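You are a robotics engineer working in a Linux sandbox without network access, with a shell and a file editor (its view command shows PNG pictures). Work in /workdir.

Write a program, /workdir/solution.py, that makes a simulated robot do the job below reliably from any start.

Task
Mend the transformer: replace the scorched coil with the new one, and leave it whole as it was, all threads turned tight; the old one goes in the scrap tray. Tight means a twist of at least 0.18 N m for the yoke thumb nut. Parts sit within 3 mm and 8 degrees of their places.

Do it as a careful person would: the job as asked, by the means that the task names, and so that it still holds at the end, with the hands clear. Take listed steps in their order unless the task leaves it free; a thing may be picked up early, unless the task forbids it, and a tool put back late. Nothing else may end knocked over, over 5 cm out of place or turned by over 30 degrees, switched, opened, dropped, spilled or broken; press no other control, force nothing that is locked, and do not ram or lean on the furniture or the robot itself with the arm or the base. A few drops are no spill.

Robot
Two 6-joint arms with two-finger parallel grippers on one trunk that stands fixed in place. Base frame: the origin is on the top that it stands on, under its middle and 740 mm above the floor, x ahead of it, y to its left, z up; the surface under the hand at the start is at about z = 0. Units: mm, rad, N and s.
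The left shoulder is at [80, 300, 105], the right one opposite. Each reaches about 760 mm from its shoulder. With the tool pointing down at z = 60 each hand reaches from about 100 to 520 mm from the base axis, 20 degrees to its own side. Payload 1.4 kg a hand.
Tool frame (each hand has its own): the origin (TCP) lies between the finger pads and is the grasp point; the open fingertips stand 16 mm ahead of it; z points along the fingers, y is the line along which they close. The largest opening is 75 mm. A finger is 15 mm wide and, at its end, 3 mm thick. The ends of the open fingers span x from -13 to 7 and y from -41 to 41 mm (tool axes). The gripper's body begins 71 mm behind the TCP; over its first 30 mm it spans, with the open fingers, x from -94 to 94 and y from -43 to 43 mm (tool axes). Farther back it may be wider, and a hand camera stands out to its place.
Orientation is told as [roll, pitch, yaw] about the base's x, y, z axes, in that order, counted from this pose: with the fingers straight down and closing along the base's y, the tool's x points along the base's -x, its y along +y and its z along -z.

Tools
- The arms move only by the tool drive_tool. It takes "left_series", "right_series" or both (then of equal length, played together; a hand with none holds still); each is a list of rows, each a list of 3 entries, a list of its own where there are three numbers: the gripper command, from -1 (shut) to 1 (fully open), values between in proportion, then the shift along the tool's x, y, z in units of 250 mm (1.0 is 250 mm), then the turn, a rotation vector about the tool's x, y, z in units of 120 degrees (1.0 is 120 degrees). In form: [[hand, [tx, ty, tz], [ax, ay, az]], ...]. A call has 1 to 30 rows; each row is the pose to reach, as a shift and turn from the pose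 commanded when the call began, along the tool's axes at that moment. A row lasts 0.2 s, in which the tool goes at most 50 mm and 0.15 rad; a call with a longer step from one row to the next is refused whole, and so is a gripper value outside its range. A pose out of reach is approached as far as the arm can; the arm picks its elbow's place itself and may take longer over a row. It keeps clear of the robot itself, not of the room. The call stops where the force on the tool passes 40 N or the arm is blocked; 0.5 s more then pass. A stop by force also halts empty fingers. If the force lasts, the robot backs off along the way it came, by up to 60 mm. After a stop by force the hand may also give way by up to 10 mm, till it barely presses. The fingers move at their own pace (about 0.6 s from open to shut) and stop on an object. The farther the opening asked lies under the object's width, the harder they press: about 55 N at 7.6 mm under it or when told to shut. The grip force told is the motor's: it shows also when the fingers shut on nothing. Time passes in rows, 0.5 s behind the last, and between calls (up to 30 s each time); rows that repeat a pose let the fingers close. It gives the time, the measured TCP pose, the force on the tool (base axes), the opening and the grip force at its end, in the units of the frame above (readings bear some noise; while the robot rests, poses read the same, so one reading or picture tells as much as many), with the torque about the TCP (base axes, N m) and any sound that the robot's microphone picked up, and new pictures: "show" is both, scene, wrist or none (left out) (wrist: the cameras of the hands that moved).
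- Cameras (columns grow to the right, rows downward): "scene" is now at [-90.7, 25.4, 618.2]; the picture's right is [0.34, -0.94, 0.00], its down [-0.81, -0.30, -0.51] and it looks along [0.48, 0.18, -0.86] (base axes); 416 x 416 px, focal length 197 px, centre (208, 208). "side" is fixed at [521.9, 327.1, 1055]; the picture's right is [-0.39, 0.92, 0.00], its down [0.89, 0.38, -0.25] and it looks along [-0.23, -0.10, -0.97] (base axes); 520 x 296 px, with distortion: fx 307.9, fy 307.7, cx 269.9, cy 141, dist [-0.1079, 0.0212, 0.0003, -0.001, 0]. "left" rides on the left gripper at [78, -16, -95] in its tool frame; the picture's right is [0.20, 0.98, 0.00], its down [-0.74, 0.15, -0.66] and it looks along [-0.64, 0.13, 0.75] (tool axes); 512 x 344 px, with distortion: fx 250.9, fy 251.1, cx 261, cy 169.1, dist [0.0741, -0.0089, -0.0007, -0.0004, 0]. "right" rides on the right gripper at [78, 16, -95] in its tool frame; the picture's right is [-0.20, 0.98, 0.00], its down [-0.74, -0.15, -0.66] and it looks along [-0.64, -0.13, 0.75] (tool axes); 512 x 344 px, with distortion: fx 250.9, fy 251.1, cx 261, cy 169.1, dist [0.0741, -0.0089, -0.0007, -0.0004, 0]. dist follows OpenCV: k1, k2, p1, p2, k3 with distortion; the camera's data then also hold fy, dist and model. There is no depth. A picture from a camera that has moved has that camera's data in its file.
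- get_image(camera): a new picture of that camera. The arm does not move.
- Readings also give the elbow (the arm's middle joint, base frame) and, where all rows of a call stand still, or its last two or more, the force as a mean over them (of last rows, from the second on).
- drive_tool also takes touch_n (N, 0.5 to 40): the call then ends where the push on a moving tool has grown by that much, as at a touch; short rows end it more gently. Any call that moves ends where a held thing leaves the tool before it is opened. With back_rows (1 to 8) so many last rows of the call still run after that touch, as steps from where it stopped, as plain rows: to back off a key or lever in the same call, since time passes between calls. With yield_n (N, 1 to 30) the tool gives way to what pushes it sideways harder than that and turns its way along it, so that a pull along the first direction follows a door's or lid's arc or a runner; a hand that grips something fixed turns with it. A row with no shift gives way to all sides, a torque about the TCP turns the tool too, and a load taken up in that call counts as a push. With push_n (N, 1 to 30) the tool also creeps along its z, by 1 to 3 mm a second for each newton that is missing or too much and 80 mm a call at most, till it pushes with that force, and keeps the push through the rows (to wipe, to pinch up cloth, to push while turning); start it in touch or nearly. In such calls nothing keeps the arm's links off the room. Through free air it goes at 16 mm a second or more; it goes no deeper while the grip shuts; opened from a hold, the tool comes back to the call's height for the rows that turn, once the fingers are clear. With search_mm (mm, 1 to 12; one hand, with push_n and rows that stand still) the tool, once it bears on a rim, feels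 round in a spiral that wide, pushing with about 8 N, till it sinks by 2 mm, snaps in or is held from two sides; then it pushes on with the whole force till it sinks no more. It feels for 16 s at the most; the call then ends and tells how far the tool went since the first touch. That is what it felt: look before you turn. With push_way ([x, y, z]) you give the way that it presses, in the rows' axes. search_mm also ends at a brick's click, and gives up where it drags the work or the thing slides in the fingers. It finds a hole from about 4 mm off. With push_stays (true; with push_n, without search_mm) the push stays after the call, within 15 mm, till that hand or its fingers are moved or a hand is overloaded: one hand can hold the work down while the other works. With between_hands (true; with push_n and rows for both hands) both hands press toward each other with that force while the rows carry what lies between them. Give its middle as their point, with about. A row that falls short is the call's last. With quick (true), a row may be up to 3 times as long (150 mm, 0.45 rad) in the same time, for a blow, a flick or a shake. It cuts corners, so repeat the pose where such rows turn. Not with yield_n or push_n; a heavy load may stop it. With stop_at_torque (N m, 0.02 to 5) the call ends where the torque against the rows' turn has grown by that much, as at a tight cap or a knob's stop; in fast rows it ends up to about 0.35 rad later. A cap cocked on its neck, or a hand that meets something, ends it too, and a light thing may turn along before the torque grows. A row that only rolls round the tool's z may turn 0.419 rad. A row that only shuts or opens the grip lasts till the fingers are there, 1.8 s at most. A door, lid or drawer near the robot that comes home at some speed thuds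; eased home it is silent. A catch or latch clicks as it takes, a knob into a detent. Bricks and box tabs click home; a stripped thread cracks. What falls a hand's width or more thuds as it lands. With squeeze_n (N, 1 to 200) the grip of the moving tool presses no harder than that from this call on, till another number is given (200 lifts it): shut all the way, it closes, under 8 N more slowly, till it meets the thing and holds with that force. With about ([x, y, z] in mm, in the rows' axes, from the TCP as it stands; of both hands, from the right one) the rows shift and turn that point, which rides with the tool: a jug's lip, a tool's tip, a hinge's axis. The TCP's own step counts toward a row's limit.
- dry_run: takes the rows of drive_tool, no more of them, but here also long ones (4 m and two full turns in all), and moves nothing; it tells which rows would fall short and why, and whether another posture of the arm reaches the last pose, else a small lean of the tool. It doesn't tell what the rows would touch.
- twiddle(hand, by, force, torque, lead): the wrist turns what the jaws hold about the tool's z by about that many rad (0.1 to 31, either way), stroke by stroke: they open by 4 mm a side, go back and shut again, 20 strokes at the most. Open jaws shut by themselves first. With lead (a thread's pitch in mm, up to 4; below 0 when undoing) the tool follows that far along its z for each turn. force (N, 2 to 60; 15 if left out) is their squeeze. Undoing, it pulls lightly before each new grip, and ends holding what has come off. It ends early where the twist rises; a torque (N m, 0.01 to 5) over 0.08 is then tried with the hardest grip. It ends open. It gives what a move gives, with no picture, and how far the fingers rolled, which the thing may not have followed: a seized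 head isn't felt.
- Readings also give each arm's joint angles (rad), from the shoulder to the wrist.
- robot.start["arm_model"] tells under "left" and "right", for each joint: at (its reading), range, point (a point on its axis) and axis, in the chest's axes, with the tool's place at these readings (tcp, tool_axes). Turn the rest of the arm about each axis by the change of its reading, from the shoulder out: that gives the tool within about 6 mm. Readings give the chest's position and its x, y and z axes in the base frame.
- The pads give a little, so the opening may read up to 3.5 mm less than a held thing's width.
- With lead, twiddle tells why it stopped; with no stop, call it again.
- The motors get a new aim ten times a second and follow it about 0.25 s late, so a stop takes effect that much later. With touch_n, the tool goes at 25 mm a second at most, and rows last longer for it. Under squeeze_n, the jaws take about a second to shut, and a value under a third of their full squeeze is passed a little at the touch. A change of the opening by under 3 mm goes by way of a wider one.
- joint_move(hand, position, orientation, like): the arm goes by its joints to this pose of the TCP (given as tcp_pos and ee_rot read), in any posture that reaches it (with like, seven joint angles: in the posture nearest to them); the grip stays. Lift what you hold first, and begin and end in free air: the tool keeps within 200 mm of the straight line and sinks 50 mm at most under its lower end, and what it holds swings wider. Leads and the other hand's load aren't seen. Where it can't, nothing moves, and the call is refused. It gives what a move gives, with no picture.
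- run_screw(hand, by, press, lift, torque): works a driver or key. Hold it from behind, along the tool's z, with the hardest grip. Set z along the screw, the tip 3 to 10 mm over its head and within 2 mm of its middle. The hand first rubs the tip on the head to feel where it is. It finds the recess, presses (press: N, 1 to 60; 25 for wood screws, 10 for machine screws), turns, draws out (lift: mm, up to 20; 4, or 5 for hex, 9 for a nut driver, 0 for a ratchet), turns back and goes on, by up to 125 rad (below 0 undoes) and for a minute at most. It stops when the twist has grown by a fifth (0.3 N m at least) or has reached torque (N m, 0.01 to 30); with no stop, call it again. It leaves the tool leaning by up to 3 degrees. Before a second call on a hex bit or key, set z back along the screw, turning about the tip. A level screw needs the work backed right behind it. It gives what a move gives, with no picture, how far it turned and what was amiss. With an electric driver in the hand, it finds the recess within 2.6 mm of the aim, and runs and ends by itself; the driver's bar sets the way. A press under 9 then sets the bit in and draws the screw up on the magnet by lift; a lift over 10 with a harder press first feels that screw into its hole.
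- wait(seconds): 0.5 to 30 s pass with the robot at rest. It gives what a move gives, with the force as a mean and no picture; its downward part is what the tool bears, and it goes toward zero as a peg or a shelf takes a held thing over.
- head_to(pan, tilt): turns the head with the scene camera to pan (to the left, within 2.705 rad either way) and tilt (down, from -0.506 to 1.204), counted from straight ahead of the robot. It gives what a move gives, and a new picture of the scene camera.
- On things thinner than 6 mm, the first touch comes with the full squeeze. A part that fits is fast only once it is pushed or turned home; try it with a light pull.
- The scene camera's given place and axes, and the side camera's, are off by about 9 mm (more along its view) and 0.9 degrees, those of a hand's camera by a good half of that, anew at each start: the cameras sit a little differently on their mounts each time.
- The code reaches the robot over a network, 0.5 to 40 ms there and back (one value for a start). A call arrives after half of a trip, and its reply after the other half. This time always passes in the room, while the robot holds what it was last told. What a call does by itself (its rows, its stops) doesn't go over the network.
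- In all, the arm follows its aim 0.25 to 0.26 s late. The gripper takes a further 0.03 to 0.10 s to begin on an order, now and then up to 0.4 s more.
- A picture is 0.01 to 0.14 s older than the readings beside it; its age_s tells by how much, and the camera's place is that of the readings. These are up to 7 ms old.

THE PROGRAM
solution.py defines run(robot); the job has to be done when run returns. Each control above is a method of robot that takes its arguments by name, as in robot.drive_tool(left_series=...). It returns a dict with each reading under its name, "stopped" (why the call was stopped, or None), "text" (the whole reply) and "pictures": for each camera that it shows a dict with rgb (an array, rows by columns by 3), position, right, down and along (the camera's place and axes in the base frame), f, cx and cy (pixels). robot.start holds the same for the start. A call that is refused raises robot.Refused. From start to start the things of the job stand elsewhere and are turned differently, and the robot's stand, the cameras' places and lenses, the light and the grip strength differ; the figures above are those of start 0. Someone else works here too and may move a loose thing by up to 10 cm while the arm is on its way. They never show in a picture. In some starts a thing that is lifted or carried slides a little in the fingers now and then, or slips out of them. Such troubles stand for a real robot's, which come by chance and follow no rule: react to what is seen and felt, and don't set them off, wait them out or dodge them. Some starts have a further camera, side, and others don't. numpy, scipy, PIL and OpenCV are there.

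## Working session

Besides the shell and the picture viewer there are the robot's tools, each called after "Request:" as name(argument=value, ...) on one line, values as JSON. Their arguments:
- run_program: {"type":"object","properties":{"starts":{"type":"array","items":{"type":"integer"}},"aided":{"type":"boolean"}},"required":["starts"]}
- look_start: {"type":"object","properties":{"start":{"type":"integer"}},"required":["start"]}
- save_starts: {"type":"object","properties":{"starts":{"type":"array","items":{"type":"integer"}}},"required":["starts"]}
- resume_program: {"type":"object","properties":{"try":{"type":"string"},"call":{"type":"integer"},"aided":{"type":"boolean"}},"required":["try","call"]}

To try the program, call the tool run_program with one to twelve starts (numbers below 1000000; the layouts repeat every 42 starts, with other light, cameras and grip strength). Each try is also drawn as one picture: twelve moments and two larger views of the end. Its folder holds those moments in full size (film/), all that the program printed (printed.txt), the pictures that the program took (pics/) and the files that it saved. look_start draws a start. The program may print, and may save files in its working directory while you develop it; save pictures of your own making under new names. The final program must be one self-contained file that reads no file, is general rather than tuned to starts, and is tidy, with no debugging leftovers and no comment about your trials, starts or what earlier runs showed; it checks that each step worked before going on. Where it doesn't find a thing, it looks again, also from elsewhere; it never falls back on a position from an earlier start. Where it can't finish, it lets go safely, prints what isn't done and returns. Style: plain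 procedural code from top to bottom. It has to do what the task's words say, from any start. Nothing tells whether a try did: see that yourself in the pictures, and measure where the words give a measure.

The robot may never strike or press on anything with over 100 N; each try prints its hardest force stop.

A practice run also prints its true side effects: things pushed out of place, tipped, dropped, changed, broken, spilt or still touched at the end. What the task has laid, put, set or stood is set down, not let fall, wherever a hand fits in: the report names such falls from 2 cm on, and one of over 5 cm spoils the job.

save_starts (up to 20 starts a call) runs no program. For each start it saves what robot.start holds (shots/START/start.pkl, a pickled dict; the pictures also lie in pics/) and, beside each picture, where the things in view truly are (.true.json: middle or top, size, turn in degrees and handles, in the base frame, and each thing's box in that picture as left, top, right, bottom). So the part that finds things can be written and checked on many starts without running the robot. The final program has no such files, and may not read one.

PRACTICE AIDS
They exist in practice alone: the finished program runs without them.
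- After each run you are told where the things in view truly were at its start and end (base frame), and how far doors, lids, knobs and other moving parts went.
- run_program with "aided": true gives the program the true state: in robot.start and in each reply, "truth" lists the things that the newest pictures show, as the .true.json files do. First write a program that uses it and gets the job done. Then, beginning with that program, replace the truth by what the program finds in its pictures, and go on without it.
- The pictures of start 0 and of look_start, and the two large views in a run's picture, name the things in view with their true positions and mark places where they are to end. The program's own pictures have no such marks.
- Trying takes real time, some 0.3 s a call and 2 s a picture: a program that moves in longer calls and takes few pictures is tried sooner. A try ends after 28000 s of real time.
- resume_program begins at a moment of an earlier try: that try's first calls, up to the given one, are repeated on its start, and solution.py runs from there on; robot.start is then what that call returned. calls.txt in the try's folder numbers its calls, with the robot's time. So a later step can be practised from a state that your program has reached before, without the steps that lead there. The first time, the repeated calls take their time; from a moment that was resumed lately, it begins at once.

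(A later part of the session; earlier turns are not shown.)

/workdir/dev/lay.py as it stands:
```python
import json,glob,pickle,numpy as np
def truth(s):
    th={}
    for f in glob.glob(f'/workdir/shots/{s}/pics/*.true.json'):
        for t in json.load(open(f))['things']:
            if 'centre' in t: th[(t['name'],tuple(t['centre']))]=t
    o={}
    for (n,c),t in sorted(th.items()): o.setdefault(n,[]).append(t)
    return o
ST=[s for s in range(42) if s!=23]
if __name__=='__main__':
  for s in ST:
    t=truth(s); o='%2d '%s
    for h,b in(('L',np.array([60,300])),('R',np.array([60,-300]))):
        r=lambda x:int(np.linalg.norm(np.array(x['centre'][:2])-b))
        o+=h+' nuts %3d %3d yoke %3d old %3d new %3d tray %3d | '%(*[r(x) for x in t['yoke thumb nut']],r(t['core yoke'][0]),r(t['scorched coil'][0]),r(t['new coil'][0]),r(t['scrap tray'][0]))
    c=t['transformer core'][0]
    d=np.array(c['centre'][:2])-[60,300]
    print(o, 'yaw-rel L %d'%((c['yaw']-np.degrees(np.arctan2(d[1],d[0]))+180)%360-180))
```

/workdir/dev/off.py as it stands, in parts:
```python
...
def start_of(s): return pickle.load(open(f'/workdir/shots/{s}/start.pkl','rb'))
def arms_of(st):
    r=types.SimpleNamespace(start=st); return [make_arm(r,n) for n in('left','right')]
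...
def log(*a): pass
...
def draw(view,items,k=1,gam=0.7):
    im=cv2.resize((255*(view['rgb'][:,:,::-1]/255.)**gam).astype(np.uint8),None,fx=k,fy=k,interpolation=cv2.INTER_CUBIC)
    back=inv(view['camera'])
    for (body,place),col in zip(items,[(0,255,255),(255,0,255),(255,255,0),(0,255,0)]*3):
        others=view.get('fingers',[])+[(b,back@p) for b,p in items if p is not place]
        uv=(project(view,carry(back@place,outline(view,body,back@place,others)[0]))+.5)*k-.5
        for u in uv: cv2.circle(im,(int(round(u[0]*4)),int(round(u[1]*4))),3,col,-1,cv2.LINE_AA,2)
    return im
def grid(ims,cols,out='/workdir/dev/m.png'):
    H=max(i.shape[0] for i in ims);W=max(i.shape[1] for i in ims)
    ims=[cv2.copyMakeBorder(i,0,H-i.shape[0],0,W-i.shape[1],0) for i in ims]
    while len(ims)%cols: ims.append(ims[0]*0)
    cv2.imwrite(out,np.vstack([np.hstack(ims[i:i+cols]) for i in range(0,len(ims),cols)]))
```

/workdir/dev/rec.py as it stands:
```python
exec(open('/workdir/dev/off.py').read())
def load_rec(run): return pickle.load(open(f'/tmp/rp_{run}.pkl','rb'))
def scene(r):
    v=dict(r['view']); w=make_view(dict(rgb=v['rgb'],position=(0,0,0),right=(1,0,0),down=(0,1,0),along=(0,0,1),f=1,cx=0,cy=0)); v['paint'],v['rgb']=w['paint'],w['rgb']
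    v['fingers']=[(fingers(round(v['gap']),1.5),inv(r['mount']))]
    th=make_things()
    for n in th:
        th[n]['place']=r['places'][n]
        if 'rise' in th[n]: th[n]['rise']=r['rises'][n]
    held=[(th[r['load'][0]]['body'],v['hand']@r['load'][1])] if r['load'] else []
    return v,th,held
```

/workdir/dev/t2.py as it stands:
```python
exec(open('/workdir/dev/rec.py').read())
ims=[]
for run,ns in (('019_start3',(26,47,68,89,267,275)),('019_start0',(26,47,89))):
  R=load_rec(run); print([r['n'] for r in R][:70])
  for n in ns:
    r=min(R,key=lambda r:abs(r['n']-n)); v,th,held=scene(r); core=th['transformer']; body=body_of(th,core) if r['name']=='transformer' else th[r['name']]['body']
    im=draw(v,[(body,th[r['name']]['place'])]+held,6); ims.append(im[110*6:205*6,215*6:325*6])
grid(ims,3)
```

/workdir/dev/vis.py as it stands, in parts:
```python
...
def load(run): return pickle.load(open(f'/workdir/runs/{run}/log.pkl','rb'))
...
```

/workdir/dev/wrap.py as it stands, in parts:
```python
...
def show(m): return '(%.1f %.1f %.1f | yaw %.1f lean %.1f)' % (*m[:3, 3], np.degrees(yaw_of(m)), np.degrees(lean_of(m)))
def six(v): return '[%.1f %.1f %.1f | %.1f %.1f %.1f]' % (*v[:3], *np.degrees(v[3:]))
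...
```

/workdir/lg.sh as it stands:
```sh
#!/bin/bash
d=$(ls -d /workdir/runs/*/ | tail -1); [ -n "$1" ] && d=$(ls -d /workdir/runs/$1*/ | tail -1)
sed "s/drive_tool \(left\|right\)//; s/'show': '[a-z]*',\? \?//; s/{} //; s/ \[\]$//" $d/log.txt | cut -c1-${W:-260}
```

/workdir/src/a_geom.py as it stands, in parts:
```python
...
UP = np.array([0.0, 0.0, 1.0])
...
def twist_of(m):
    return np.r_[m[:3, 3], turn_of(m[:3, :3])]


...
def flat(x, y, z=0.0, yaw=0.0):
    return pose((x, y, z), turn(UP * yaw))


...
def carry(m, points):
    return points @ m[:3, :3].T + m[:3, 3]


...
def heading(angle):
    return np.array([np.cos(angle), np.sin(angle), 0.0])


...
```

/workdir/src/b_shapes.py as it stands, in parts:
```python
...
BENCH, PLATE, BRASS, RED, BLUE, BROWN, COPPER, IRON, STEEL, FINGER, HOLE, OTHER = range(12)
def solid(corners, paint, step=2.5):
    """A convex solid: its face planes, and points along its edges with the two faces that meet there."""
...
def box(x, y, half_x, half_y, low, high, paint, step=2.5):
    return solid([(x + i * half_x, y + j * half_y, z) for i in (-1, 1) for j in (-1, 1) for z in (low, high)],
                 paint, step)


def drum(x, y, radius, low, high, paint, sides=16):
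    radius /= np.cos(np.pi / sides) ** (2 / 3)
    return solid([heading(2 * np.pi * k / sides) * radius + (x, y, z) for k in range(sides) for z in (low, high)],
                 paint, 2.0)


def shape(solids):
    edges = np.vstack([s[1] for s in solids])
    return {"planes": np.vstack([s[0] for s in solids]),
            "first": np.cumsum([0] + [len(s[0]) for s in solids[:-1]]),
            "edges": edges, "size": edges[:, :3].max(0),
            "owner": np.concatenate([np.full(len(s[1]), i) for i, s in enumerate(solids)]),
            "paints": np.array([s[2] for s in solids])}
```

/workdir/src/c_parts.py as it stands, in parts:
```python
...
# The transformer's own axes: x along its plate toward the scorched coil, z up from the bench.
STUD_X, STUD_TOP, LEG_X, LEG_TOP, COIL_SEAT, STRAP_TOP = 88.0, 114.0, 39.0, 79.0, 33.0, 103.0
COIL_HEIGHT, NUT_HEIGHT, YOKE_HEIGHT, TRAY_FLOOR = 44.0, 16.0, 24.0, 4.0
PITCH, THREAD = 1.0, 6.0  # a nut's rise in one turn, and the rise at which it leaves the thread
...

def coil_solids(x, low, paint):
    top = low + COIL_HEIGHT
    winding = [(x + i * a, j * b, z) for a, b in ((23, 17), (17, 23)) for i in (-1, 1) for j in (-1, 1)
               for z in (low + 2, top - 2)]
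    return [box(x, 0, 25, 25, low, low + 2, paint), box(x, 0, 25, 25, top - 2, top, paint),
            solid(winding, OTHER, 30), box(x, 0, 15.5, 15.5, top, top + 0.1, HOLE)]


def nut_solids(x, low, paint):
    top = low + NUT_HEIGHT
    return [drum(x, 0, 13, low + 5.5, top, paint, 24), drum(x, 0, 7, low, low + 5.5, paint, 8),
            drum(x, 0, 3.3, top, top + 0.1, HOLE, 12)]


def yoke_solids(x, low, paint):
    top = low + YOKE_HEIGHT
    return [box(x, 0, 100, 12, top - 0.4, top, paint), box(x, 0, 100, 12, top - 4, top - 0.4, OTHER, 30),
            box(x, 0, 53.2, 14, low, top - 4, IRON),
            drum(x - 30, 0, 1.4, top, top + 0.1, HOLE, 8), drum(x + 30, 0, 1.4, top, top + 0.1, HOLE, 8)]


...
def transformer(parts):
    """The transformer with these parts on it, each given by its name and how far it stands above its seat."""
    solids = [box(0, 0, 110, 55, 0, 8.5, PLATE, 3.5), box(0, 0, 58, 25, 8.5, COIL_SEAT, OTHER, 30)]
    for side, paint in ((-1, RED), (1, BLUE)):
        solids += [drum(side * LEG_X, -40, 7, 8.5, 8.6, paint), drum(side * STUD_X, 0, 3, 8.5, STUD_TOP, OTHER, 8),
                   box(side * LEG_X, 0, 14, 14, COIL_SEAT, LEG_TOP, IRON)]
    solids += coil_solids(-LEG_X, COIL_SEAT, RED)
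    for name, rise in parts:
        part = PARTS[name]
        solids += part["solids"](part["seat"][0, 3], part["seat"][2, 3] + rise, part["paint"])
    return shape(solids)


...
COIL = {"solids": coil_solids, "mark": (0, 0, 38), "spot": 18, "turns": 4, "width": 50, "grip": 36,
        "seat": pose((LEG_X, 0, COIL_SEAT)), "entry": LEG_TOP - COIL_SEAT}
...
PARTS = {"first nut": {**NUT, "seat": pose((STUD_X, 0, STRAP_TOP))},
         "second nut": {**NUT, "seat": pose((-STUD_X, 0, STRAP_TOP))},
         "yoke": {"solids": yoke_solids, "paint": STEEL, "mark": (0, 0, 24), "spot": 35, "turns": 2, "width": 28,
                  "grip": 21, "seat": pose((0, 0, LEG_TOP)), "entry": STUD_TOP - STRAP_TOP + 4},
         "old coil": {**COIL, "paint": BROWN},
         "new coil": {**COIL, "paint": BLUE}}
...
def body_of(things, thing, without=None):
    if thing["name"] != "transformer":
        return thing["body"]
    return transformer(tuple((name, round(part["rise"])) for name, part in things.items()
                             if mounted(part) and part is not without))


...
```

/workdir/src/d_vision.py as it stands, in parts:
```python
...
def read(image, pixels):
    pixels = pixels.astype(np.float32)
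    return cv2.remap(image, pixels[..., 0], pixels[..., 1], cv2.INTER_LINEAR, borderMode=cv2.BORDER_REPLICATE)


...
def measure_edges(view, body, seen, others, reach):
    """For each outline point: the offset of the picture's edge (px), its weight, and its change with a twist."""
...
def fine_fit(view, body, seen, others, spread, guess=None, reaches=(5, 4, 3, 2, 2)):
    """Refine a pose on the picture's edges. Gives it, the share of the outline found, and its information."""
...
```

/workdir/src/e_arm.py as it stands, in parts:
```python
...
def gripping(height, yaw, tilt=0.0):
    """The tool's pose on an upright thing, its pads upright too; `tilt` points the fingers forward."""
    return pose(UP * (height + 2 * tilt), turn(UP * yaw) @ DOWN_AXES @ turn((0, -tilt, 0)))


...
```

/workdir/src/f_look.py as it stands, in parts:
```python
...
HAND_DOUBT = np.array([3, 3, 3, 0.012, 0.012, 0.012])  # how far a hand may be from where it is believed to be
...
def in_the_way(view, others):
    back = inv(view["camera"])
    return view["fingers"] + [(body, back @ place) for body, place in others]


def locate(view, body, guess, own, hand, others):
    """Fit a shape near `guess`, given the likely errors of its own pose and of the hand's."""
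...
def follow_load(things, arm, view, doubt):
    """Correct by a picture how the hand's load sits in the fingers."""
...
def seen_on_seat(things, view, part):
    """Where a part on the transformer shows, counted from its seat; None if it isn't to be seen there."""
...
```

View /workdir/dev/m.png

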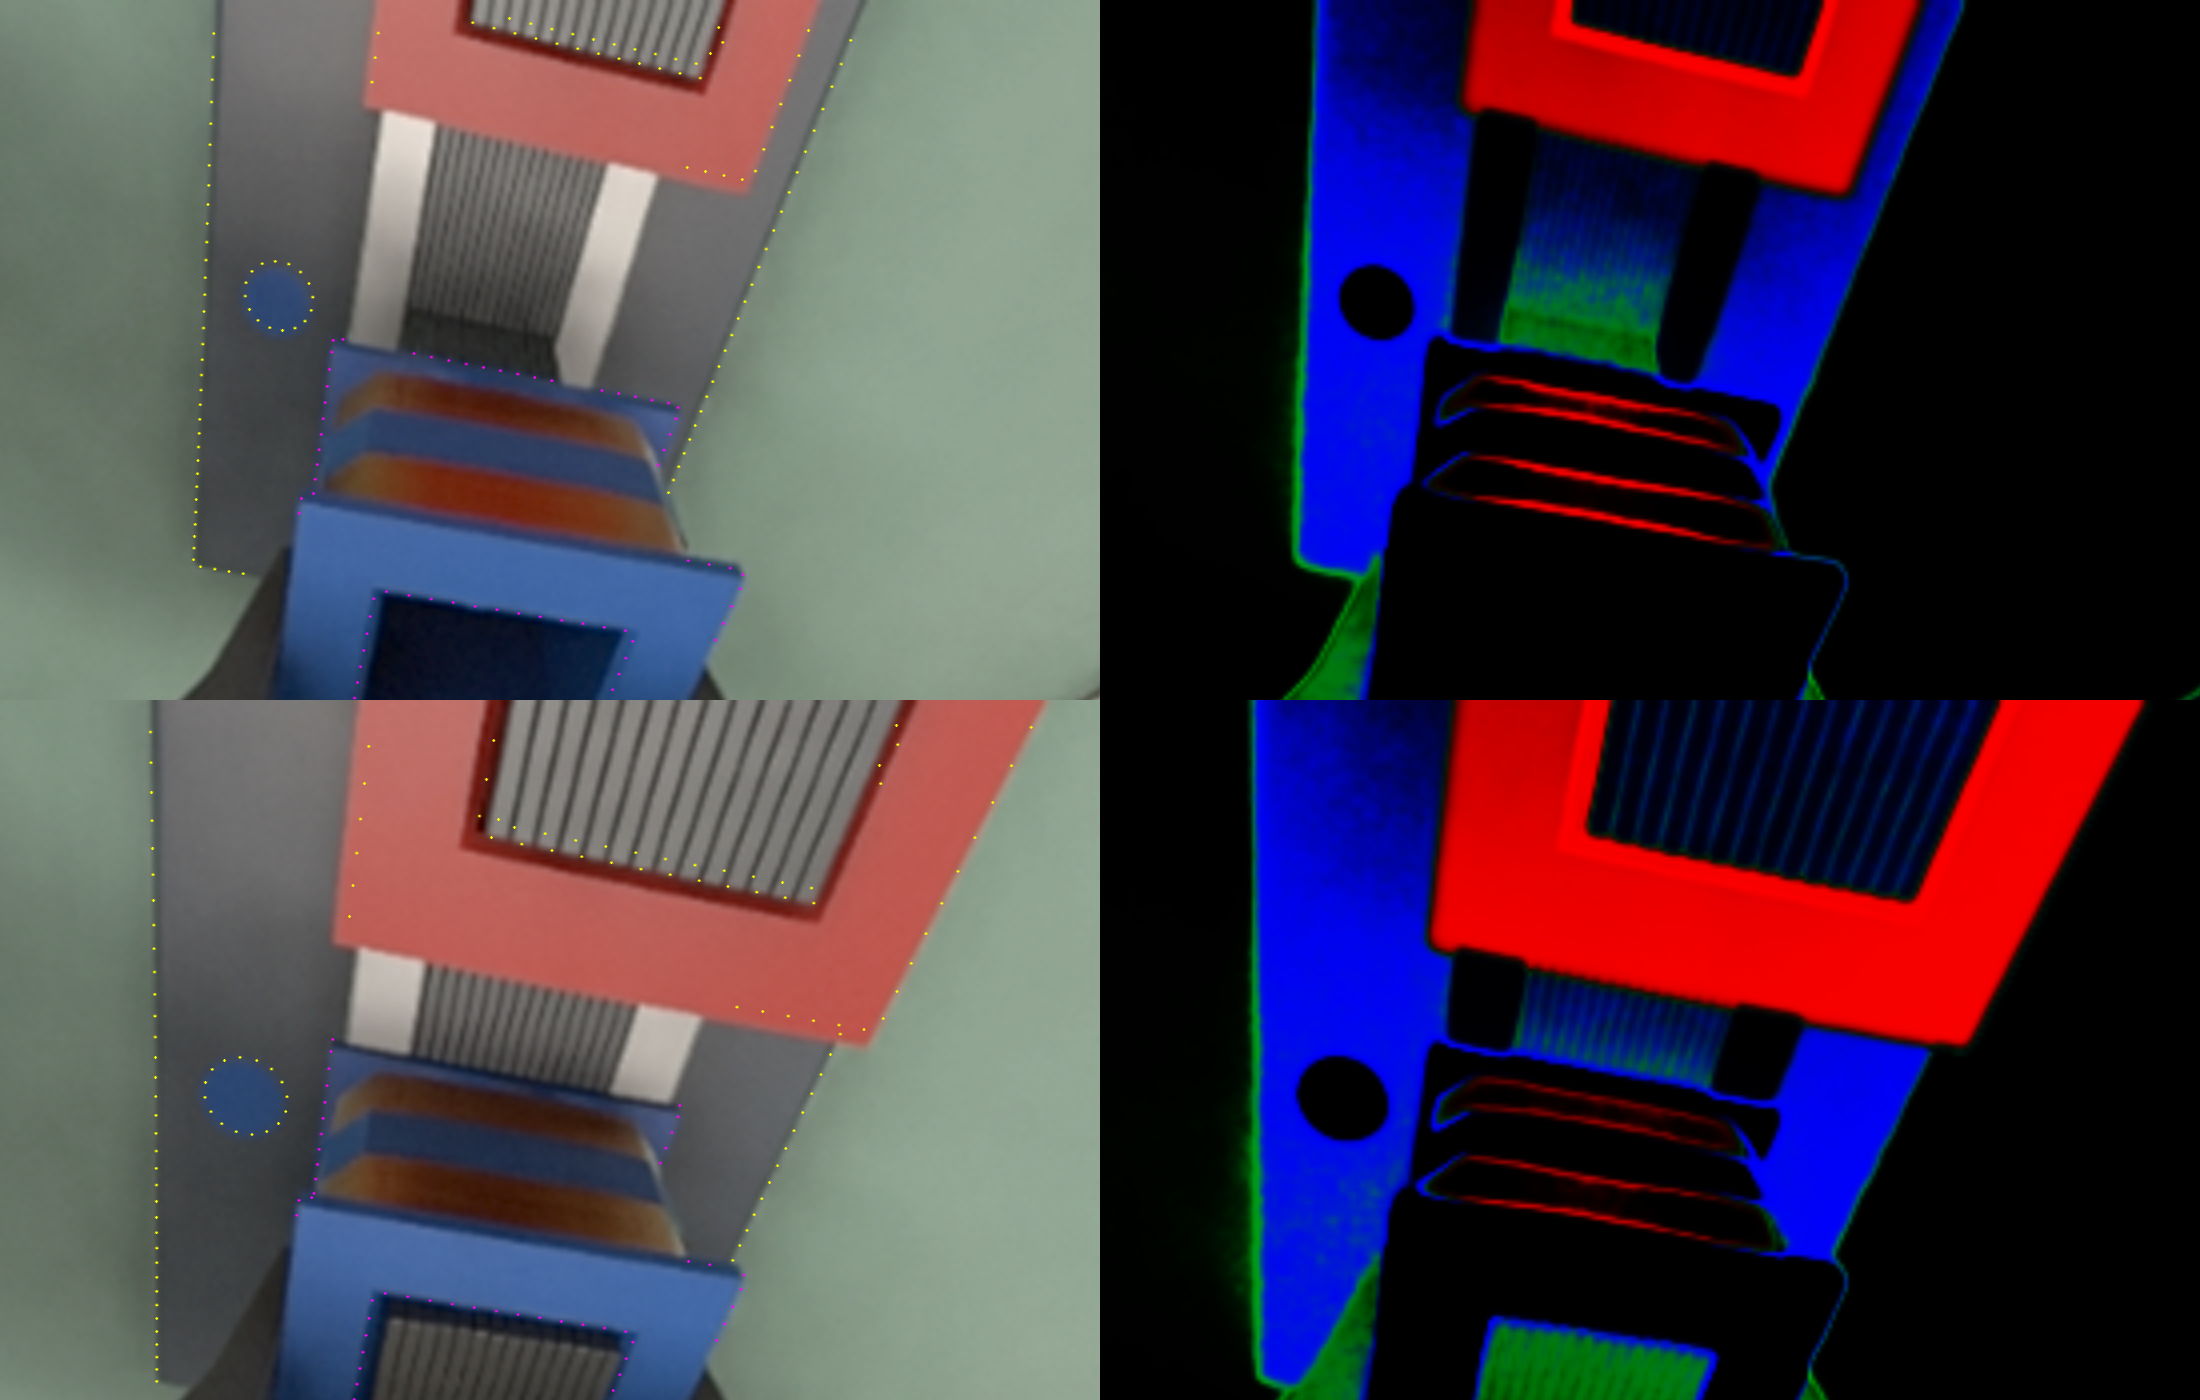

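```bash
cd /workdir && sed -i "s/    th=make_things()/    th=make_things(); r['name']='transformer' if r['rises'].get(r['name']) is not None else r['name']/" dev/rec.py && sed -i "s/; print(\[r\['n'\] for r in R\]\[:70\])//" dev/t2.py && sed -i 's/grid(ims,3)/grid([cv2.resize(i,None,fx=.7,fy=.7,interpolation=cv2.INTER_AREA) for i in ims],3)/' dev/t2.py && python3 dev/t2.py && echo ok
```

```text
ok
```

View /workdir/dev/m.png

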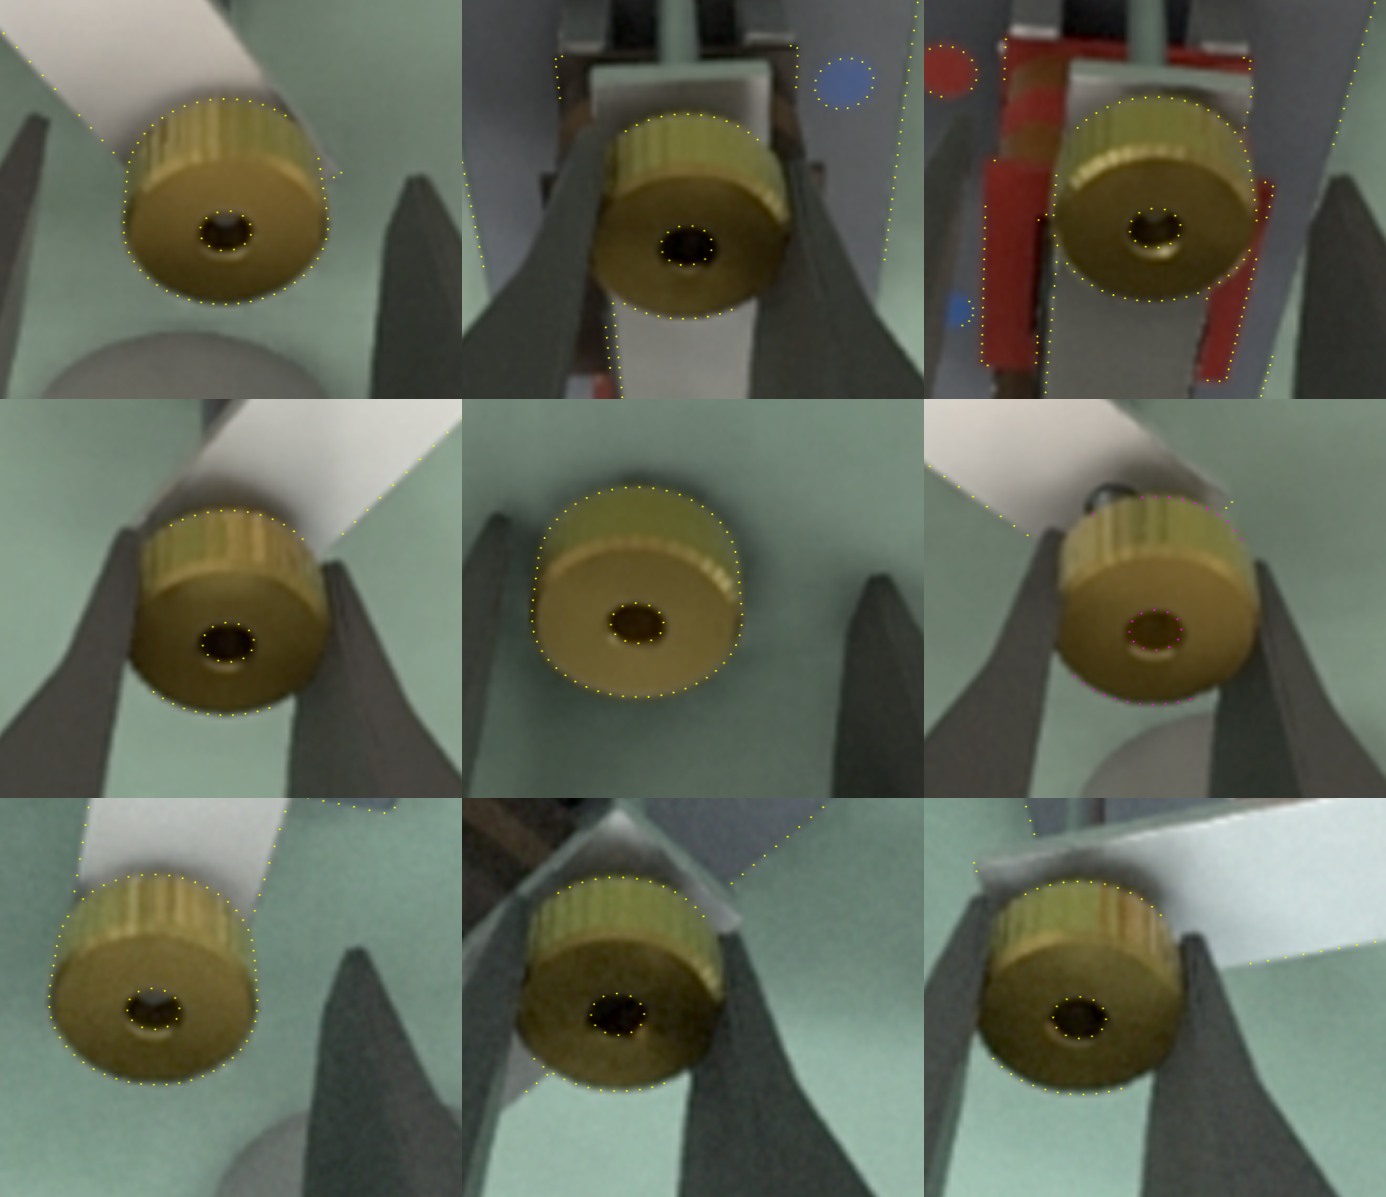

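```bash
cd /workdir && python3 - <<'E'
import re
s=open('src/c_parts.py').read()
s=s.replace('''def coil_solids(x, low, paint):''','''def coil_solids(x, low, paint):''')
s=s.replace('''    return [drum(x, 0, 13, low + 5.5, top, paint, 24), drum(x, 0, 7, low, low + 5.5, paint, 8),
            drum(x, 0, 3.3, top, top + 0.1, HOLE, 12)]''','''    head = [(12, low + 5.5), (13, low + 6.5), (13, top - 1), (12, top)]
    return [drum(x, 0, head, paint, 24), drum(x, 0, [(7, low), (7, low + 5.5)], paint, 8),
            disc(x, 0, 3.3, top)]''')
s=s.replace("drum(x - 30, 0, 1.4, top, top + 0.1, HOLE, 8), drum(x + 30, 0, 1.4, top, top + 0.1, HOLE, 8)]","disc(x - 30, 0, 1.4, top), disc(x + 30, 0, 1.4, top)]")
s=s.replace('''        solids += [drum(side * LEG_X, -40, 7, 8.5, 8.6, paint), drum(side * STUD_X, 0, 3, 8.5, STUD_TOP, OTHER, 8),
                   box(side * LEG_X, 0, 14, 14, COIL_SEAT, LEG_TOP, IRON)]
    solids += coil_solids(-LEG_X, COIL_SEAT, RED)
    for name, rise in parts:
        part = PARTS[name]
        solids += part["solids"](part["seat"][0, 3], part["seat"][2, 3] + rise, part["paint"])
    return shape(solids)''','''        solids += [disc(side * LEG_X, -40, 7, PLATE_TOP, paint),
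                   drum(side * STUD_X, 0, [(3, PLATE_TOP), (3, STUD_TOP)], OTHER, 8),
                   box(side * LEG_X, 0, 14, 14, COIL_SEAT, LEG_TOP, IRON)]
    solids += coil_solids(-LEG_X, COIL_SEAT, RED)
    for name, rise in parts:
        part = PARTS[name]
        solids += part["solids"](part["seat"][0, 3], part["seat"][2, 3] + rise, part["paint"])
    return shape([one for one in solids if one[2] != HOLE])''')
s=s.replace("box(0, 0, 110, 55, 0, 8.5, PLATE, 3.5), box(0, 0, 58, 25, 8.5, COIL_SEAT, OTHER, 30)","box(0, 0, 110, 55, 0, PLATE_TOP, PLATE, 3.5), box(0, 0, 58, 25, PLATE_TOP, COIL_SEAT, OTHER, 30)")
s=s.replace("COIL_HEIGHT, NUT_HEIGHT, YOKE_HEIGHT, TRAY_FLOOR = 44.0, 16.0, 24.0, 4.0","PLATE_TOP, COIL_HEIGHT, NUT_HEIGHT, YOKE_HEIGHT, TRAY_FLOOR = 8.5, 44.0, 16.0, 24.0, 4.0")
open('src/c_parts.py','w').write(s)
s=open('src/b_shapes.py').read()
a=s.index('def drum'); b=s.index('def shape')
s=s[:a]+'''def drum(x, y, rings, paint, sides):
    """A round solid, given by the radius and height of its rings."""
    return solid([heading(2 * np.pi * k / sides) * radius / np.cos(np.pi / sides) ** (2 / 3) + (x, y, z)
                  for k in range(sides) for radius, z in rings], paint, 2.0)


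def disc(x, y, radius, z, paint=HOLE):
    return drum(x, y, [(radius, z), (radius, z + 0.1)], paint, 12)


'''+s[b:]
open('src/b_shapes.py','w').write(s)
E
cat > dev/ba.py <<'E'
exec(open('/workdir/dev/rec.py').read())
SRC=open('/workdir/src/c_parts.py').read()
subs={ 'pt':(8.5,.5,'TRAY_FLOOR = 8.5,','TRAY_FLOOR = {},'), 'px':(110,.3,'box(0, 0, 110, ','box(0, 0, {}, '),'py':(55,.3,', 55, 0, PLATE_TOP',', {}, 0, PLATE_TOP'),
 'dy':(40,.4,'LEG_X, -40, 7','LEG_X, -{}, 7'),'leg':(14,.3,'0, 14, 14, COIL','0, {0}, {0}, COIL'),'fl':(25,.2,'box(x, 0, 25, 25, top','box(x, 0, {0}, {0}, top'),
 'ct':(12,.4,'(12, top)]','({}, top)]'),'hl':(5.5,.4,'(12, low + 5.5), (13, low + 6.5)','(12, low + {0}), (13, low + {0} + 1)'),
 'yw':(12,.2,'100, 12, top - 0.4, top, paint','100, {}, top - 0.4, top, paint'),'lx':(39,.3,'114.0, 39.0,','114.0, {},'),'cs':(33,.4,'79.0, 33.0,','79.0, {},')}
def build(P):
    s=SRC
    for k,(v,d,a,b) in subs.items():
        assert a in s,k
        s=s.replace(a,b.format(P[k]))
    exec(s,globals())
V=[]
for run in ('019_start3','019_start0'):
    for r in load_rec(run):
        v,th,held=scene(r)
        if r['name']!='transformer' or any(x not in (None,0) for x in r['rises'].values()) or (run[-1]=='3' and (r['n']>300 or 160<r['n']<216)): continue
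        core=th['transformer']; p,f,_=locate(v,body_of(th,core),core['place'],(1,1,0,0,0,.005),HAND_DOUBT,held)
        V.append((r,v,held,inv(v['camera'])@p)); print(r['n'],round(f,2),six(twist_of(inv(core['place'])@p)),end='; ')
def cost(P):
    build(P); c=w=0
    for r,v,held,seen in V:
        parts=tuple((n,round(x)) for n,x in r['rises'].items() if x is not None); body=transformer(parts); oth=in_the_way(v,held)
        s,f,_=fine_fit(v,body,seen,oth,np.diag([5,5,5,.05,.05,.05]),reaches=(2,2))
        p,off,m,_=measure_edges(v,body,s,oth,2); c+=(m*off**2/(off**2+.5)).sum(); w+=m.sum()
    return c/w
P={k:v[0] for k,v in subs.items()}; c0=cost(P); print(len(V),c0)
for it in range(2):
  for k,(v,d,_,_) in subs.items():
    a=cost({**P,k:P[k]-d}); b=cost({**P,k:P[k]+d}); cur=a+b-2*c0
    st=np.clip(d*(a-b)/(2*max(cur,1e-5)),-1.5*d,1.5*d); Q={**P,k:round(P[k]+st,2)}; c=cost(Q)
    if c<c0: P,c0=Q,c
    print(k,P[k],round(c0,4),end=' | ',flush=True)
  print()
E
time python3 dev/ba.py
```

```text
16 0.94 [-0.0 -0.0 0.1 | 0.0 0.0 0.0]; 18 0.98 [0.1 -0.0 0.4 | -0.0 -0.1 -0.0]; 20 0.97 [-0.1 -0.0 0.2 | -0.0 0.1 -0.0]; 22 0.84 [-0.3 0.4 0.9 | -0.0 0.1 -0.2]; 24 0.87 [-0.4 0.4 1.0 | -0.0 0.1 -0.2]; 26 0.92 [-0.6 0.3 1.3 | -0.2 0.0 -0.2]; 64 0.92 [-0.0 -0.0 0.1 | -0.0 0.0 -0.0]; 66 0.88 [0.0 -0.0 0.1 | 0.0 -0.1 0.0]; 68 0.86 [-0.0 -0.0 0.1 | -0.0 -0.1 -0.0]; 106 0.92 [-0.1 -0.0 -0.0 | -0.0 0.1 -0.0]; 108 0.95 [0.2 0.0 0.1 | -0.0 0.2 -0.0]; 110 0.94 [0.2 -0.0 0.0 | -0.0 0.1 -0.0]; 123 0.98 [0.2 -0.0 -0.1 | -0.0 0.0 0.0]; 125 0.85 [-0.0 0.1 0.0 | 0.1 -0.1 -0.0]; 127 0.84 [0.1 0.0 -0.1 | 0.0 -0.0 -0.0]; 151 0.95 [0.0 -0.0 0.0 | -0.0 -0.0 0.0]; 153 0.96 [1.4 -0.0 -0.1 | -0.0 -0.1 -0.0]; 155 0.95 [1.3 -0.0 -0.0 | 0.0 -0.0 -0.0]; 158 0.97 [1.1 -0.0 -0.0 | 0.0 0.1 -0.0]; 160 0.96 [1.2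 -0.0 -0.1 | 0.1 0.1 -0.1]; 216 0.96 [1.3 -0.0 -0.0 | 0.0 -0.0 -0.0]; 218 0.84 [1.0 -0.0 0.1 | 0.1 0.1 -0.1]; 220 0.9 [0.2 0.1 1.3 | 0.8 0.4 0.0]; 234 0.97 [-0.0 0.0 -0.1 | 0.0 0.0 0.0]; 236 0.95 [-0.0 -0.0 -0.1 | 0.0 0.1 -0.1]; 238 0.99 [0.2 -0.1 0.4 | -0.0 -0.1 -0.0]; 241 0.99 [0.0 -0.0 0.0 | 0.0 -0.0 -0.0]; 243 0.95 [0.1 -0.1 0.4 | -0.0 -0.2 -0.0]; 245 0.87 [-0.1 0.0 -0.0 | 0.0 0.0 0.0]; 247 0.98 [0.0 -0.0 0.1 | -0.0 -0.0 -0.0]; 249 0.99 [0.0 0.0 0.0 | 0.0 -0.0 0.0]; 252 0.91 [0.0 0.0 -0.0 | 0.0 -0.0 0.0]; 254 0.93 [0.1 -0.0 0.0 | -0.0 -0.0 0.0]; 256 0.96 [0.7 -0.1 0.2 | -0.0 0.2 0.0]; 271 0.84 [0.0 0.0 -0.0 | 0.0 0.0 -0.0]; 273 0.85 [0.0 -0.1 -0.0 | -0.0 -0.0 0.0]; 275 0.85 [-0.0 0.0 0.1 | -0.0 0.0 0.0]; 278 0.85 [-0.0 -0.0 0.2 | -0.1 0.0 -0.0]; 280 0.84 [-0.1 0.0 0.2 | -0.0 0.0 -0.0]; 282 0.84 [0.1 0.0 -0.4 | 0.1 -0.0 0.0]; 284 0.85 [0.1 -0.0 -0.4 | 0.1 -0.0 0.0]; 287 0.82 [0.0 0.0 -0.2 | 0.1 0.0 -0.0]; 289 0.82 [0.1 0.0 -0.1 | 0.0 -0.0 -0.0]; 291 0.85 [0.1 -0.2 -0.1 | 0.1 -0.0 0.1]; 293 0.82 [-0.0 0.1 -0.0 | 0.0 0.0 -0.0]; 296 0.8 [0.0 0.0 -0.0 | 0.0 0.0 -0.0]; 298 0.77 [0.0 -0.0 -0.0 | -0.0 -0.0 0.0]; 300 0.88 [0.0 0.0 -0.0 | 0.0 -0.0 0.0]; 16 0.96 [0.1 -0.1 0.4 | 0.0 -0.1 -0.0]; 18 0.91 [0.0 0.0 0.3 | 0.0 0.1 0.0]; 20 0.9 [-0.1 -0.1 0.5 | 0.0 0.1 0.0]; 22 0.9 [-0.2 -0.1 0.8 | -0.0 0.1 0.0]; 24 0.89 [-0.3 -0.2 0.9 | -0.0 0.2 0.1]; 26 0.89 [-0.2 -0.1 0.8 | -0.0 0.2 0.0]; 64 0.95 [-0.1 -0.0 0.2 | -0.0 0.1 -0.0]; 66 0.93 [-0.1 -0.0 0.3 | -0.0 0.1 -0.0]; 68 0.93 [-0.2 0.0 0.5 | 0.1 -0.0 -0.0]; 106 0.9 [-0.1 -0.0 -0.0 | -0.0 -0.0 -0.0]; 108 0.9 [-0.0 -0.0 -0.0 | -0.0 0.0 -0.0]; 110 0.86 [0.0 -0.0 -0.0 | -0.0 0.2 -0.0]; 123 0.91 [-0.0 -0.0 0.0 | -0.0 -0.1 -0.0]; 125 0.84 [0.2 0.0 0.2 | 0.0 -0.1 -0.1]; 127 0.77 [-0.3 -0.9 -0.1 | -0.8 -0.1 -0.0]; 63 0.14137819525113235
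pt 7.81 0.1375 | px 109.58 0.1342 | py 54.85 0.1323 | dy 40.13 0.1316 | leg 13.65 0.1307 | fl 25.05 0.1291 | ct 12.6 0.1269 | hl 4.9 0.1241 | yw 11.88 0.1228 | lx 39.02 0.1227 | cs 32.83 0.1225 | 
pt 8.34 0.1197 | px 109.19 0.1184 | py 54.77 0.1179 | dy 40.11 0.1178 | leg 13.77 0.1161 | fl 25.1 0.116 | ct 12.32 0.1142 | hl 4.3 0.1129 | yw 11.88 0.1129 | lx 39.02 0.1129 | cs 32.82 0.1127 | 
real	2m41.664s
user	5m0.083s
sys	0m1.066s
```

```bash
cd /workdir && sed -i 's/TRAY_FLOOR = 8.5,/TRAY_FLOOR = 8.3,/; s/box(0, 0, 110, 55, 0, PLATE_TOP/box(0, 0, 109.3, 54.8, 0, PLATE_TOP/; s/0, 14, 14, COIL_SEAT/0, 13.8, 13.8, COIL_SEAT/; s/head = \[(12, low + 5.5), (13, low + 6.5), (13, top - 1), (12, top)\]/head = [(12.3, low + 4.5), (13, low + 5.2), (13, top - 0.7), (12.3, top)]/; s/(7, low + 5.5)\]/(7, low + 4.5)]/' src/c_parts.py && cat > dev/t2.py <<'E'
exec(open('/workdir/dev/rec.py').read())
for run in ('019_start3','019_start0'):
  for r in load_rec(run):
    v,th,held=scene(r); core=th['transformer']
    if r['name']!='transformer' or r['n']>322: continue
    if not (r['n'] in (24,26,66,68) or (r['load'] and 'nut' in r['load'][0] and r['n']%2==0) or r['n'] in (155,158,218,220,238,241,256)): continue
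    core['place'],f,_=locate(v,body_of(th,core),core['place'],(1,1,0,0,0,.005),HAND_DOUBT,held)
    if r['load']:
        part=th[r['load'][0]]; arm=dict(mount=r['mount'],load=dict(thing=part,in_hand=r['load'][1],grasp=inv(r['load'][1])))
        for _ in range(2): follow_load(th,arm,v,2.5)
        T=[t for t in r['truth'] if 'centre' in t]; C=[t for t in T if t['name']=='transformer core']
        nm={'first nut':'yoke thumb nut','new coil':'new coil','yoke':'core yoke'}[part['name']]
        t=max([t for t in T if t['name']==nm],key=lambda t:t['centre'][2])
        tr=carry(inv(flat(226,134.4,0,np.radians(-123.8))),np.array(t['centre'])-UP*t['size'][2]/2)
        print(r['n'],part['name'],six(twist_of(inv(core['place'])@v['hand']@arm['load']['in_hand'])),'true',tr.round(1),t['tilt'])
    else:
        part=th['first nut' if r['n']<60 else 'second nut']; print(r['n'],six(twist_of(seen_on_seat(th,v,part))))
E
python3 dev/t2.py
```

```text
24 [0.0 -0.1 -0.1 | -0.1 -0.1 0.0]
26 [0.0 -0.0 -0.1 | -0.1 -0.1 0.0]
66 [-0.1 0.2 0.0 | 0.0 -0.1 -0.0]
68 [-0.0 0.2 -0.2 | -0.0 -0.1 0.0]
155 new coil [38.0 -0.1 81.9 | -0.2 -0.5 -179.9] true [38.6  0.6 82. ] 0
158 new coil [38.7 1.8 79.4 | 0.7 1.4 -179.8] true [38.9  2.  79. ] 1
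218 new coil [38.7 -0.8 34.3 | -1.5 -0.7 179.9] true [39.2 -0.3 34. ] 2
220 new coil [38.7 -0.8 34.4 | -1.8 -0.8 179.8] true [39.2 -0.3 34. ] 2
238 yoke [-0.5 0.4 95.2 | -0.6 -0.4 0.1] true [-1.1  0.5 95. ] 1
241 yoke [-3.1 2.1 92.9 | 0.8 0.8 0.1] true [-0.8  1.9 93. ] 1
256 yoke [-0.7 1.7 78.9 | 2.8 0.5 0.1] true [-1.1  0.5 80. ] 3
278 first nut [91.9 3.0 114.7 | -2.0 -1.3 119.9] true [ 91.6   2.3 114. ] 2
280 first nut [91.5 4.0 114.9 | -1.1 -3.4 119.9] true [ 91.    3.2 115. ] 4
282 first nut [91.1 -7.1 115.7 | -1.6 1.9 119.9] true [ 91.   -7.6 115. ] 0
284 first nut [91.5 -6.0 116.1 | -1.9 2.1 119.7] true [ 91.3  -6.3 114. ] 0
296 first nut [86.7 -9.8 112.6 | -2.1 1.4 121.9] true [ 86.9 -10.4 110. ] 0
298 first nut [86.2 -9.2 113.0 | -0.4 1.8 121.9] true [ 86.9 -10.4 110. ] 1
300 first nut [91.5 -11.5 118.0 | -2.1 3.8 121.9] true [ 91.6 -12.1 115. ] 1
302 first nut [89.3 -9.7 114.4 | -1.9 3.0 122.4] true [ 89.7 -11.  112. ] 1
318 first nut [96.0 -13.6 104.7 | -2.9 2.8 122.4] true [ 95.5 -14.3 103. ] 1
322 first nut [95.5 -12.8 105.3 | -3.4 1.4 120.7] true [ 97.2 -13.2 101. ] 1
24 [0.1 0.0 -0.3 | 0.1 -0.1 -0.0]
26 [0.2 0.1 -0.4 | 0.0 0.0 0.0]
66 [0.0 0.1 -0.5 | 0.1 -0.1 -0.0]
68 [0.1 0.2 -0.4 | -0.0 -0.1 0.0]
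```

```bash
cd /workdir && cat > dev/t2.py <<'E'
exec(open('/workdir/dev/rec.py').read())
ims=[]
for r in load_rec('019_start3'):
    if r['n'] not in (296,300): continue
    v,th,held=scene(r); core=th['transformer']
    core['place'],f,_=locate(v,body_of(th,core),core['place'],(1,1,0,0,0,.005),HAND_DOUBT,held)
    part=th[r['load'][0]]; arm=dict(mount=r['mount'],load=dict(thing=part,in_hand=r['load'][1],grasp=inv(r['load'][1])))
    for _ in range(2): follow_load(th,arm,v,2.5)
    print(show(core['place']),f,six(twist_of(arm['load']['in_hand']@gripping(20,np.pi))),[ (t['name'],t['centre'],t['tilt']) for t in r['truth'] if 'yoke' in t['name']])
    im=draw(v,[(body_of(th,core),core['place']),(part['body'],v['hand']@arm['load']['in_hand'])],3); ims.append(im[:620,450:1250])
grid(ims,2)
E
python3 dev/t2.py
```

```text
(227.6 131.1 -3.1 | yaw -123.5 lean 0.9) 0.7725134 [1.8 0.2 -2.2 | -0.1 -1.9 -0.0] [('core yoke', [227.0, 135.0, 91.0], 0), ('yoke thumb nut', [217.0, 365.0, 8.0], 0), ('yoke thumb nut', [169.0, 68.0, 118.0], 0)]
(227.6 131.2 -3.0 | yaw -123.5 lean 1.1) 0.85626405 [1.8 0.3 -2.1 | -0.2 -2.1 0.0] [('core yoke', [227.0, 135.0, 91.0], 0), ('yoke thumb nut', [217.0, 365.0, 8.0], 0), ('yoke thumb nut', [165.0, 65.0, 123.0], 1)]
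```

View /workdir/dev/m.png

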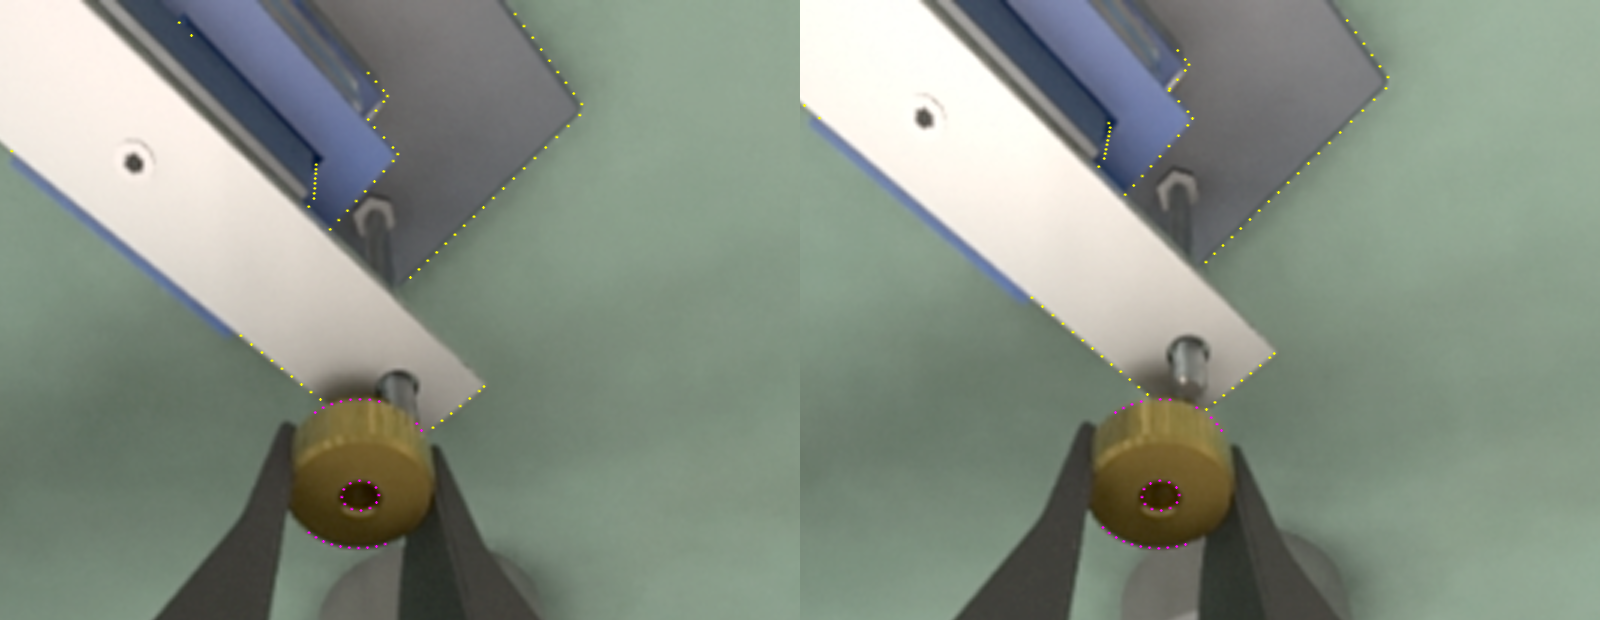

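```bash
cd /workdir && W=170 ./lg.sh 019_start3 | grep -v "   spot" | sed -n '/^#112/,/^#121/p'; cat > dev/t1.py <<'E'
import pickle
L=pickle.load(open('runs/019_start0/log.pkl','rb'))
for n in (135,168):
  for t in [e for e in L if e['n']==n][0]['r']['truth']:
    if 'coil' in t['name']: print(n,t)
L=pickle.load(open('runs/019_start3/log.pkl','rb'))
for e in L:
  if e['n'] in range(112,135) or e['n'] in (327,329):
    for t in e['r'].get('truth',[]):
      if t['name']=='core yoke' and e['n']<124 or (e['n']>300 and 'nut' in t['name']): print(e['n'],t['name'],t['centre'],t['tilt'],t['foot_top_z'])
E
python3 dev/t1.py; python3 -c "
exec(open('/workdir/dev/off.py').read())
a=arms_of(start_of(0))[0]; print(a['range'])"
```

```text
#112  1 t 266.0 p [227.4, 135.3, 100.0] [0.007, -0.026, 0.955] F [1.6, -1.8, 1.7] T [0.08, 0.08, 0.02] gap 27.8 51.6
#113  7 t 267.9 p [225.0, 139.1, 121.1] [0.031, -0.032, 0.953] F [-1.5, 1.1, -6.8] T [-0.07, 0.04, 0.01] gap 27.8 51.2
free place yoke 1.34 (360.2 479.8 0.0 | yaw 176.6 lean 0.0)
#114  22 t 273.2 p [358.7, 485.5, 154.8] [0.058, -0.058, -0.087] F [-2.4, -1.3, -6.0] T [0.03, 0.0, 0.04] gap 27.8 50.9
#115  1 t 274.0 p [358.7, 485.6, 154.8] [0.058, -0.058, -0.087] F [-3.5, -2.0, -6.3] T [0.03, 0.0, 0.01] gap 27.8 50.7
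  load 0.65 slid [-0.5 0.2 -0.6 | -0.0 -0.9 0.0]
#116  7 t 276.2 p [359.4, 483.0, 63.9] [0.0, 0.026, -0.089] F [-1.5, -1.0, -3.9] T [0.03, 0.03, -0.04] gap 27.8 51.1
#117  5 t 277.7 p [358.8, 483.7, 31.0] [0.007, 0.025, -0.087] F [0.9, 0.9, -2.7] T [-0.03, 0.05, -0.04] gap 27.8 51.2
#118  5 t 279.2 p [359.7, 484.3, 28.1] [0.019, 0.023, -0.089] F [4.9, 1.4, 5.4] T [0.03, 0.06, -0.05] gap 27.8 50.9
set down yoke (361.9 480.8 7.6 | yaw 176.6 lean 0.6) 7.6
#119  1 t 280.0 p [359.3, 484.5, 28.6] [0.018, 0.025, -0.089] F [1.2, -0.3, 1.4] T [0.07, 0.07, -0.02] gap 27.8 51.3
#120  1 t 280.9 p [359.2, 484.7, 28.6] [0.018, 0.025, -0.087] F [1.5, 1.0, 0.0] T [-0.02, -0.02, 0.02] gap 45.8 0.1
#121  4 t 282.3 p [357.3, 484.6, 56.0] [0.012, 0.032, -0.087] F [-0.2, 0.0, -1.9] T [0.04, 0.0, 0.04] gap 45.8 0.1
135 {'name': 'red transformer coil', 'centre': [271.0, 132.0, 55.0], 'size': [50.0, 50.0, 44.0], 'yaw': -173.0, 'tilt': 0, 'foot_top_z': [33.0, 77.0]}
135 {'name': 'new coil', 'centre': [160.0, -68.0, 22.0], 'size': [50.0, 50.0, 44.0], 'yaw': 10.0, 'tilt': 0, 'foot_top_z': [0.0, 44.0]}
135 {'name': 'scorched coil', 'centre': [189.0, 35.0, 22.0], 'size': [50.0, 50.0, 44.0], 'yaw': 180.0, 'tilt': 180, 'foot_top_z': [0.0, 44.0]}
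168 {'name': 'red transformer coil', 'centre': [271.0, 132.0, 55.0], 'size': [50.0, 50.0, 44.0], 'yaw': -173.0, 'tilt': 0, 'foot_top_z': [33.0, 77.0]}
168 {'name': 'new coil', 'centre': [205.0, 50.0, 28.0], 'size': [50.0, 50.0, 44.0], 'yaw': -47.0, 'tilt': 11, 'foot_top_z': [0.0, 56.0]}
168 {'name': 'scorched coil', 'centre': [506.0, 335.0, 26.0], 'size': [50.0, 50.0, 44.0], 'yaw': 172.0, 'tilt': 180, 'foot_top_z': [4.0, 48.0]}
112 core yoke [226.0, 134.0, 91.0] 0 [79.0, 103.0]
113 core yoke [223.0, 138.0, 112.0] 1 [99.0, 125.0]
114 core yoke [360.0, 486.0, 144.0] 5 [124.0, 164.0]
115 core yoke [360.0, 486.0, 144.0] 5 [124.0, 164.0]
116 core yoke [360.0, 483.0, 47.0] 2 [31.0, 62.0]
117 core yoke [359.0, 484.0, 14.0] 2 [-1.0, 29.0]
118 core yoke [360.0, 483.0, 12.0] 1 [0.0, 24.0]
119 core yoke [360.0, 483.0, 12.0] 1 [0.0, 24.0]
120 core yoke [360.0, 483.0, 12.0] 0 [0.0, 24.0]
121 core yoke [360.0, 483.0, 12.0] 0 [0.0, 24.0]
122 core yoke [360.0, 483.0, 12.0] 0 [0.0, 24.0]
123 core yoke [360.0, 483.0, 12.0] 0 [0.0, 24.0]
327 yoke thumb nut [217.0, 365.0, 8.0] 0 [0.0, 16.0]
327 yoke thumb nut [132.0, 43.0, 13.0] 90 [-3.0, 29.0]
329 yoke thumb nut [217.0, 365.0, 8.0] 0 [0.0, 16.0]
329 yoke thumb nut [132.0, 43.0, 13.0] 90 [-3.0, 29.0]
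[[-2.58  3.02]
 [-1.54  2.06]
 [ 0.03  3.05]
 [-1.54  1.54]
 [ 0.03  3.11]
 [-2.06  2.06]]
```

```bash
cd /workdir && cat > dev/t2.py <<'E'
exec(open('/workdir/dev/rec.py').read())
ims=[]
for run,ns in (('019_start0',(127,141,160,172)),('019_start3',(127,146,155,220))):
  for r in load_rec(run):
    if r['n'] in ns:
        im=cv2.resize((255*(r['view']['rgb'][:,:,::-1]/255.)**.6).astype(np.uint8)[70:235,195:360],None,fx=2.4,fy=2.4,interpolation=cv2.INTER_CUBIC); cv2.putText(im,run[-1]+' '+str(r['n']),(4,14),0,.5,(0,255,255)); ims.append(im)
grid(ims,4)
E
python3 dev/t2.py && echo ok
```

```text
ok
```

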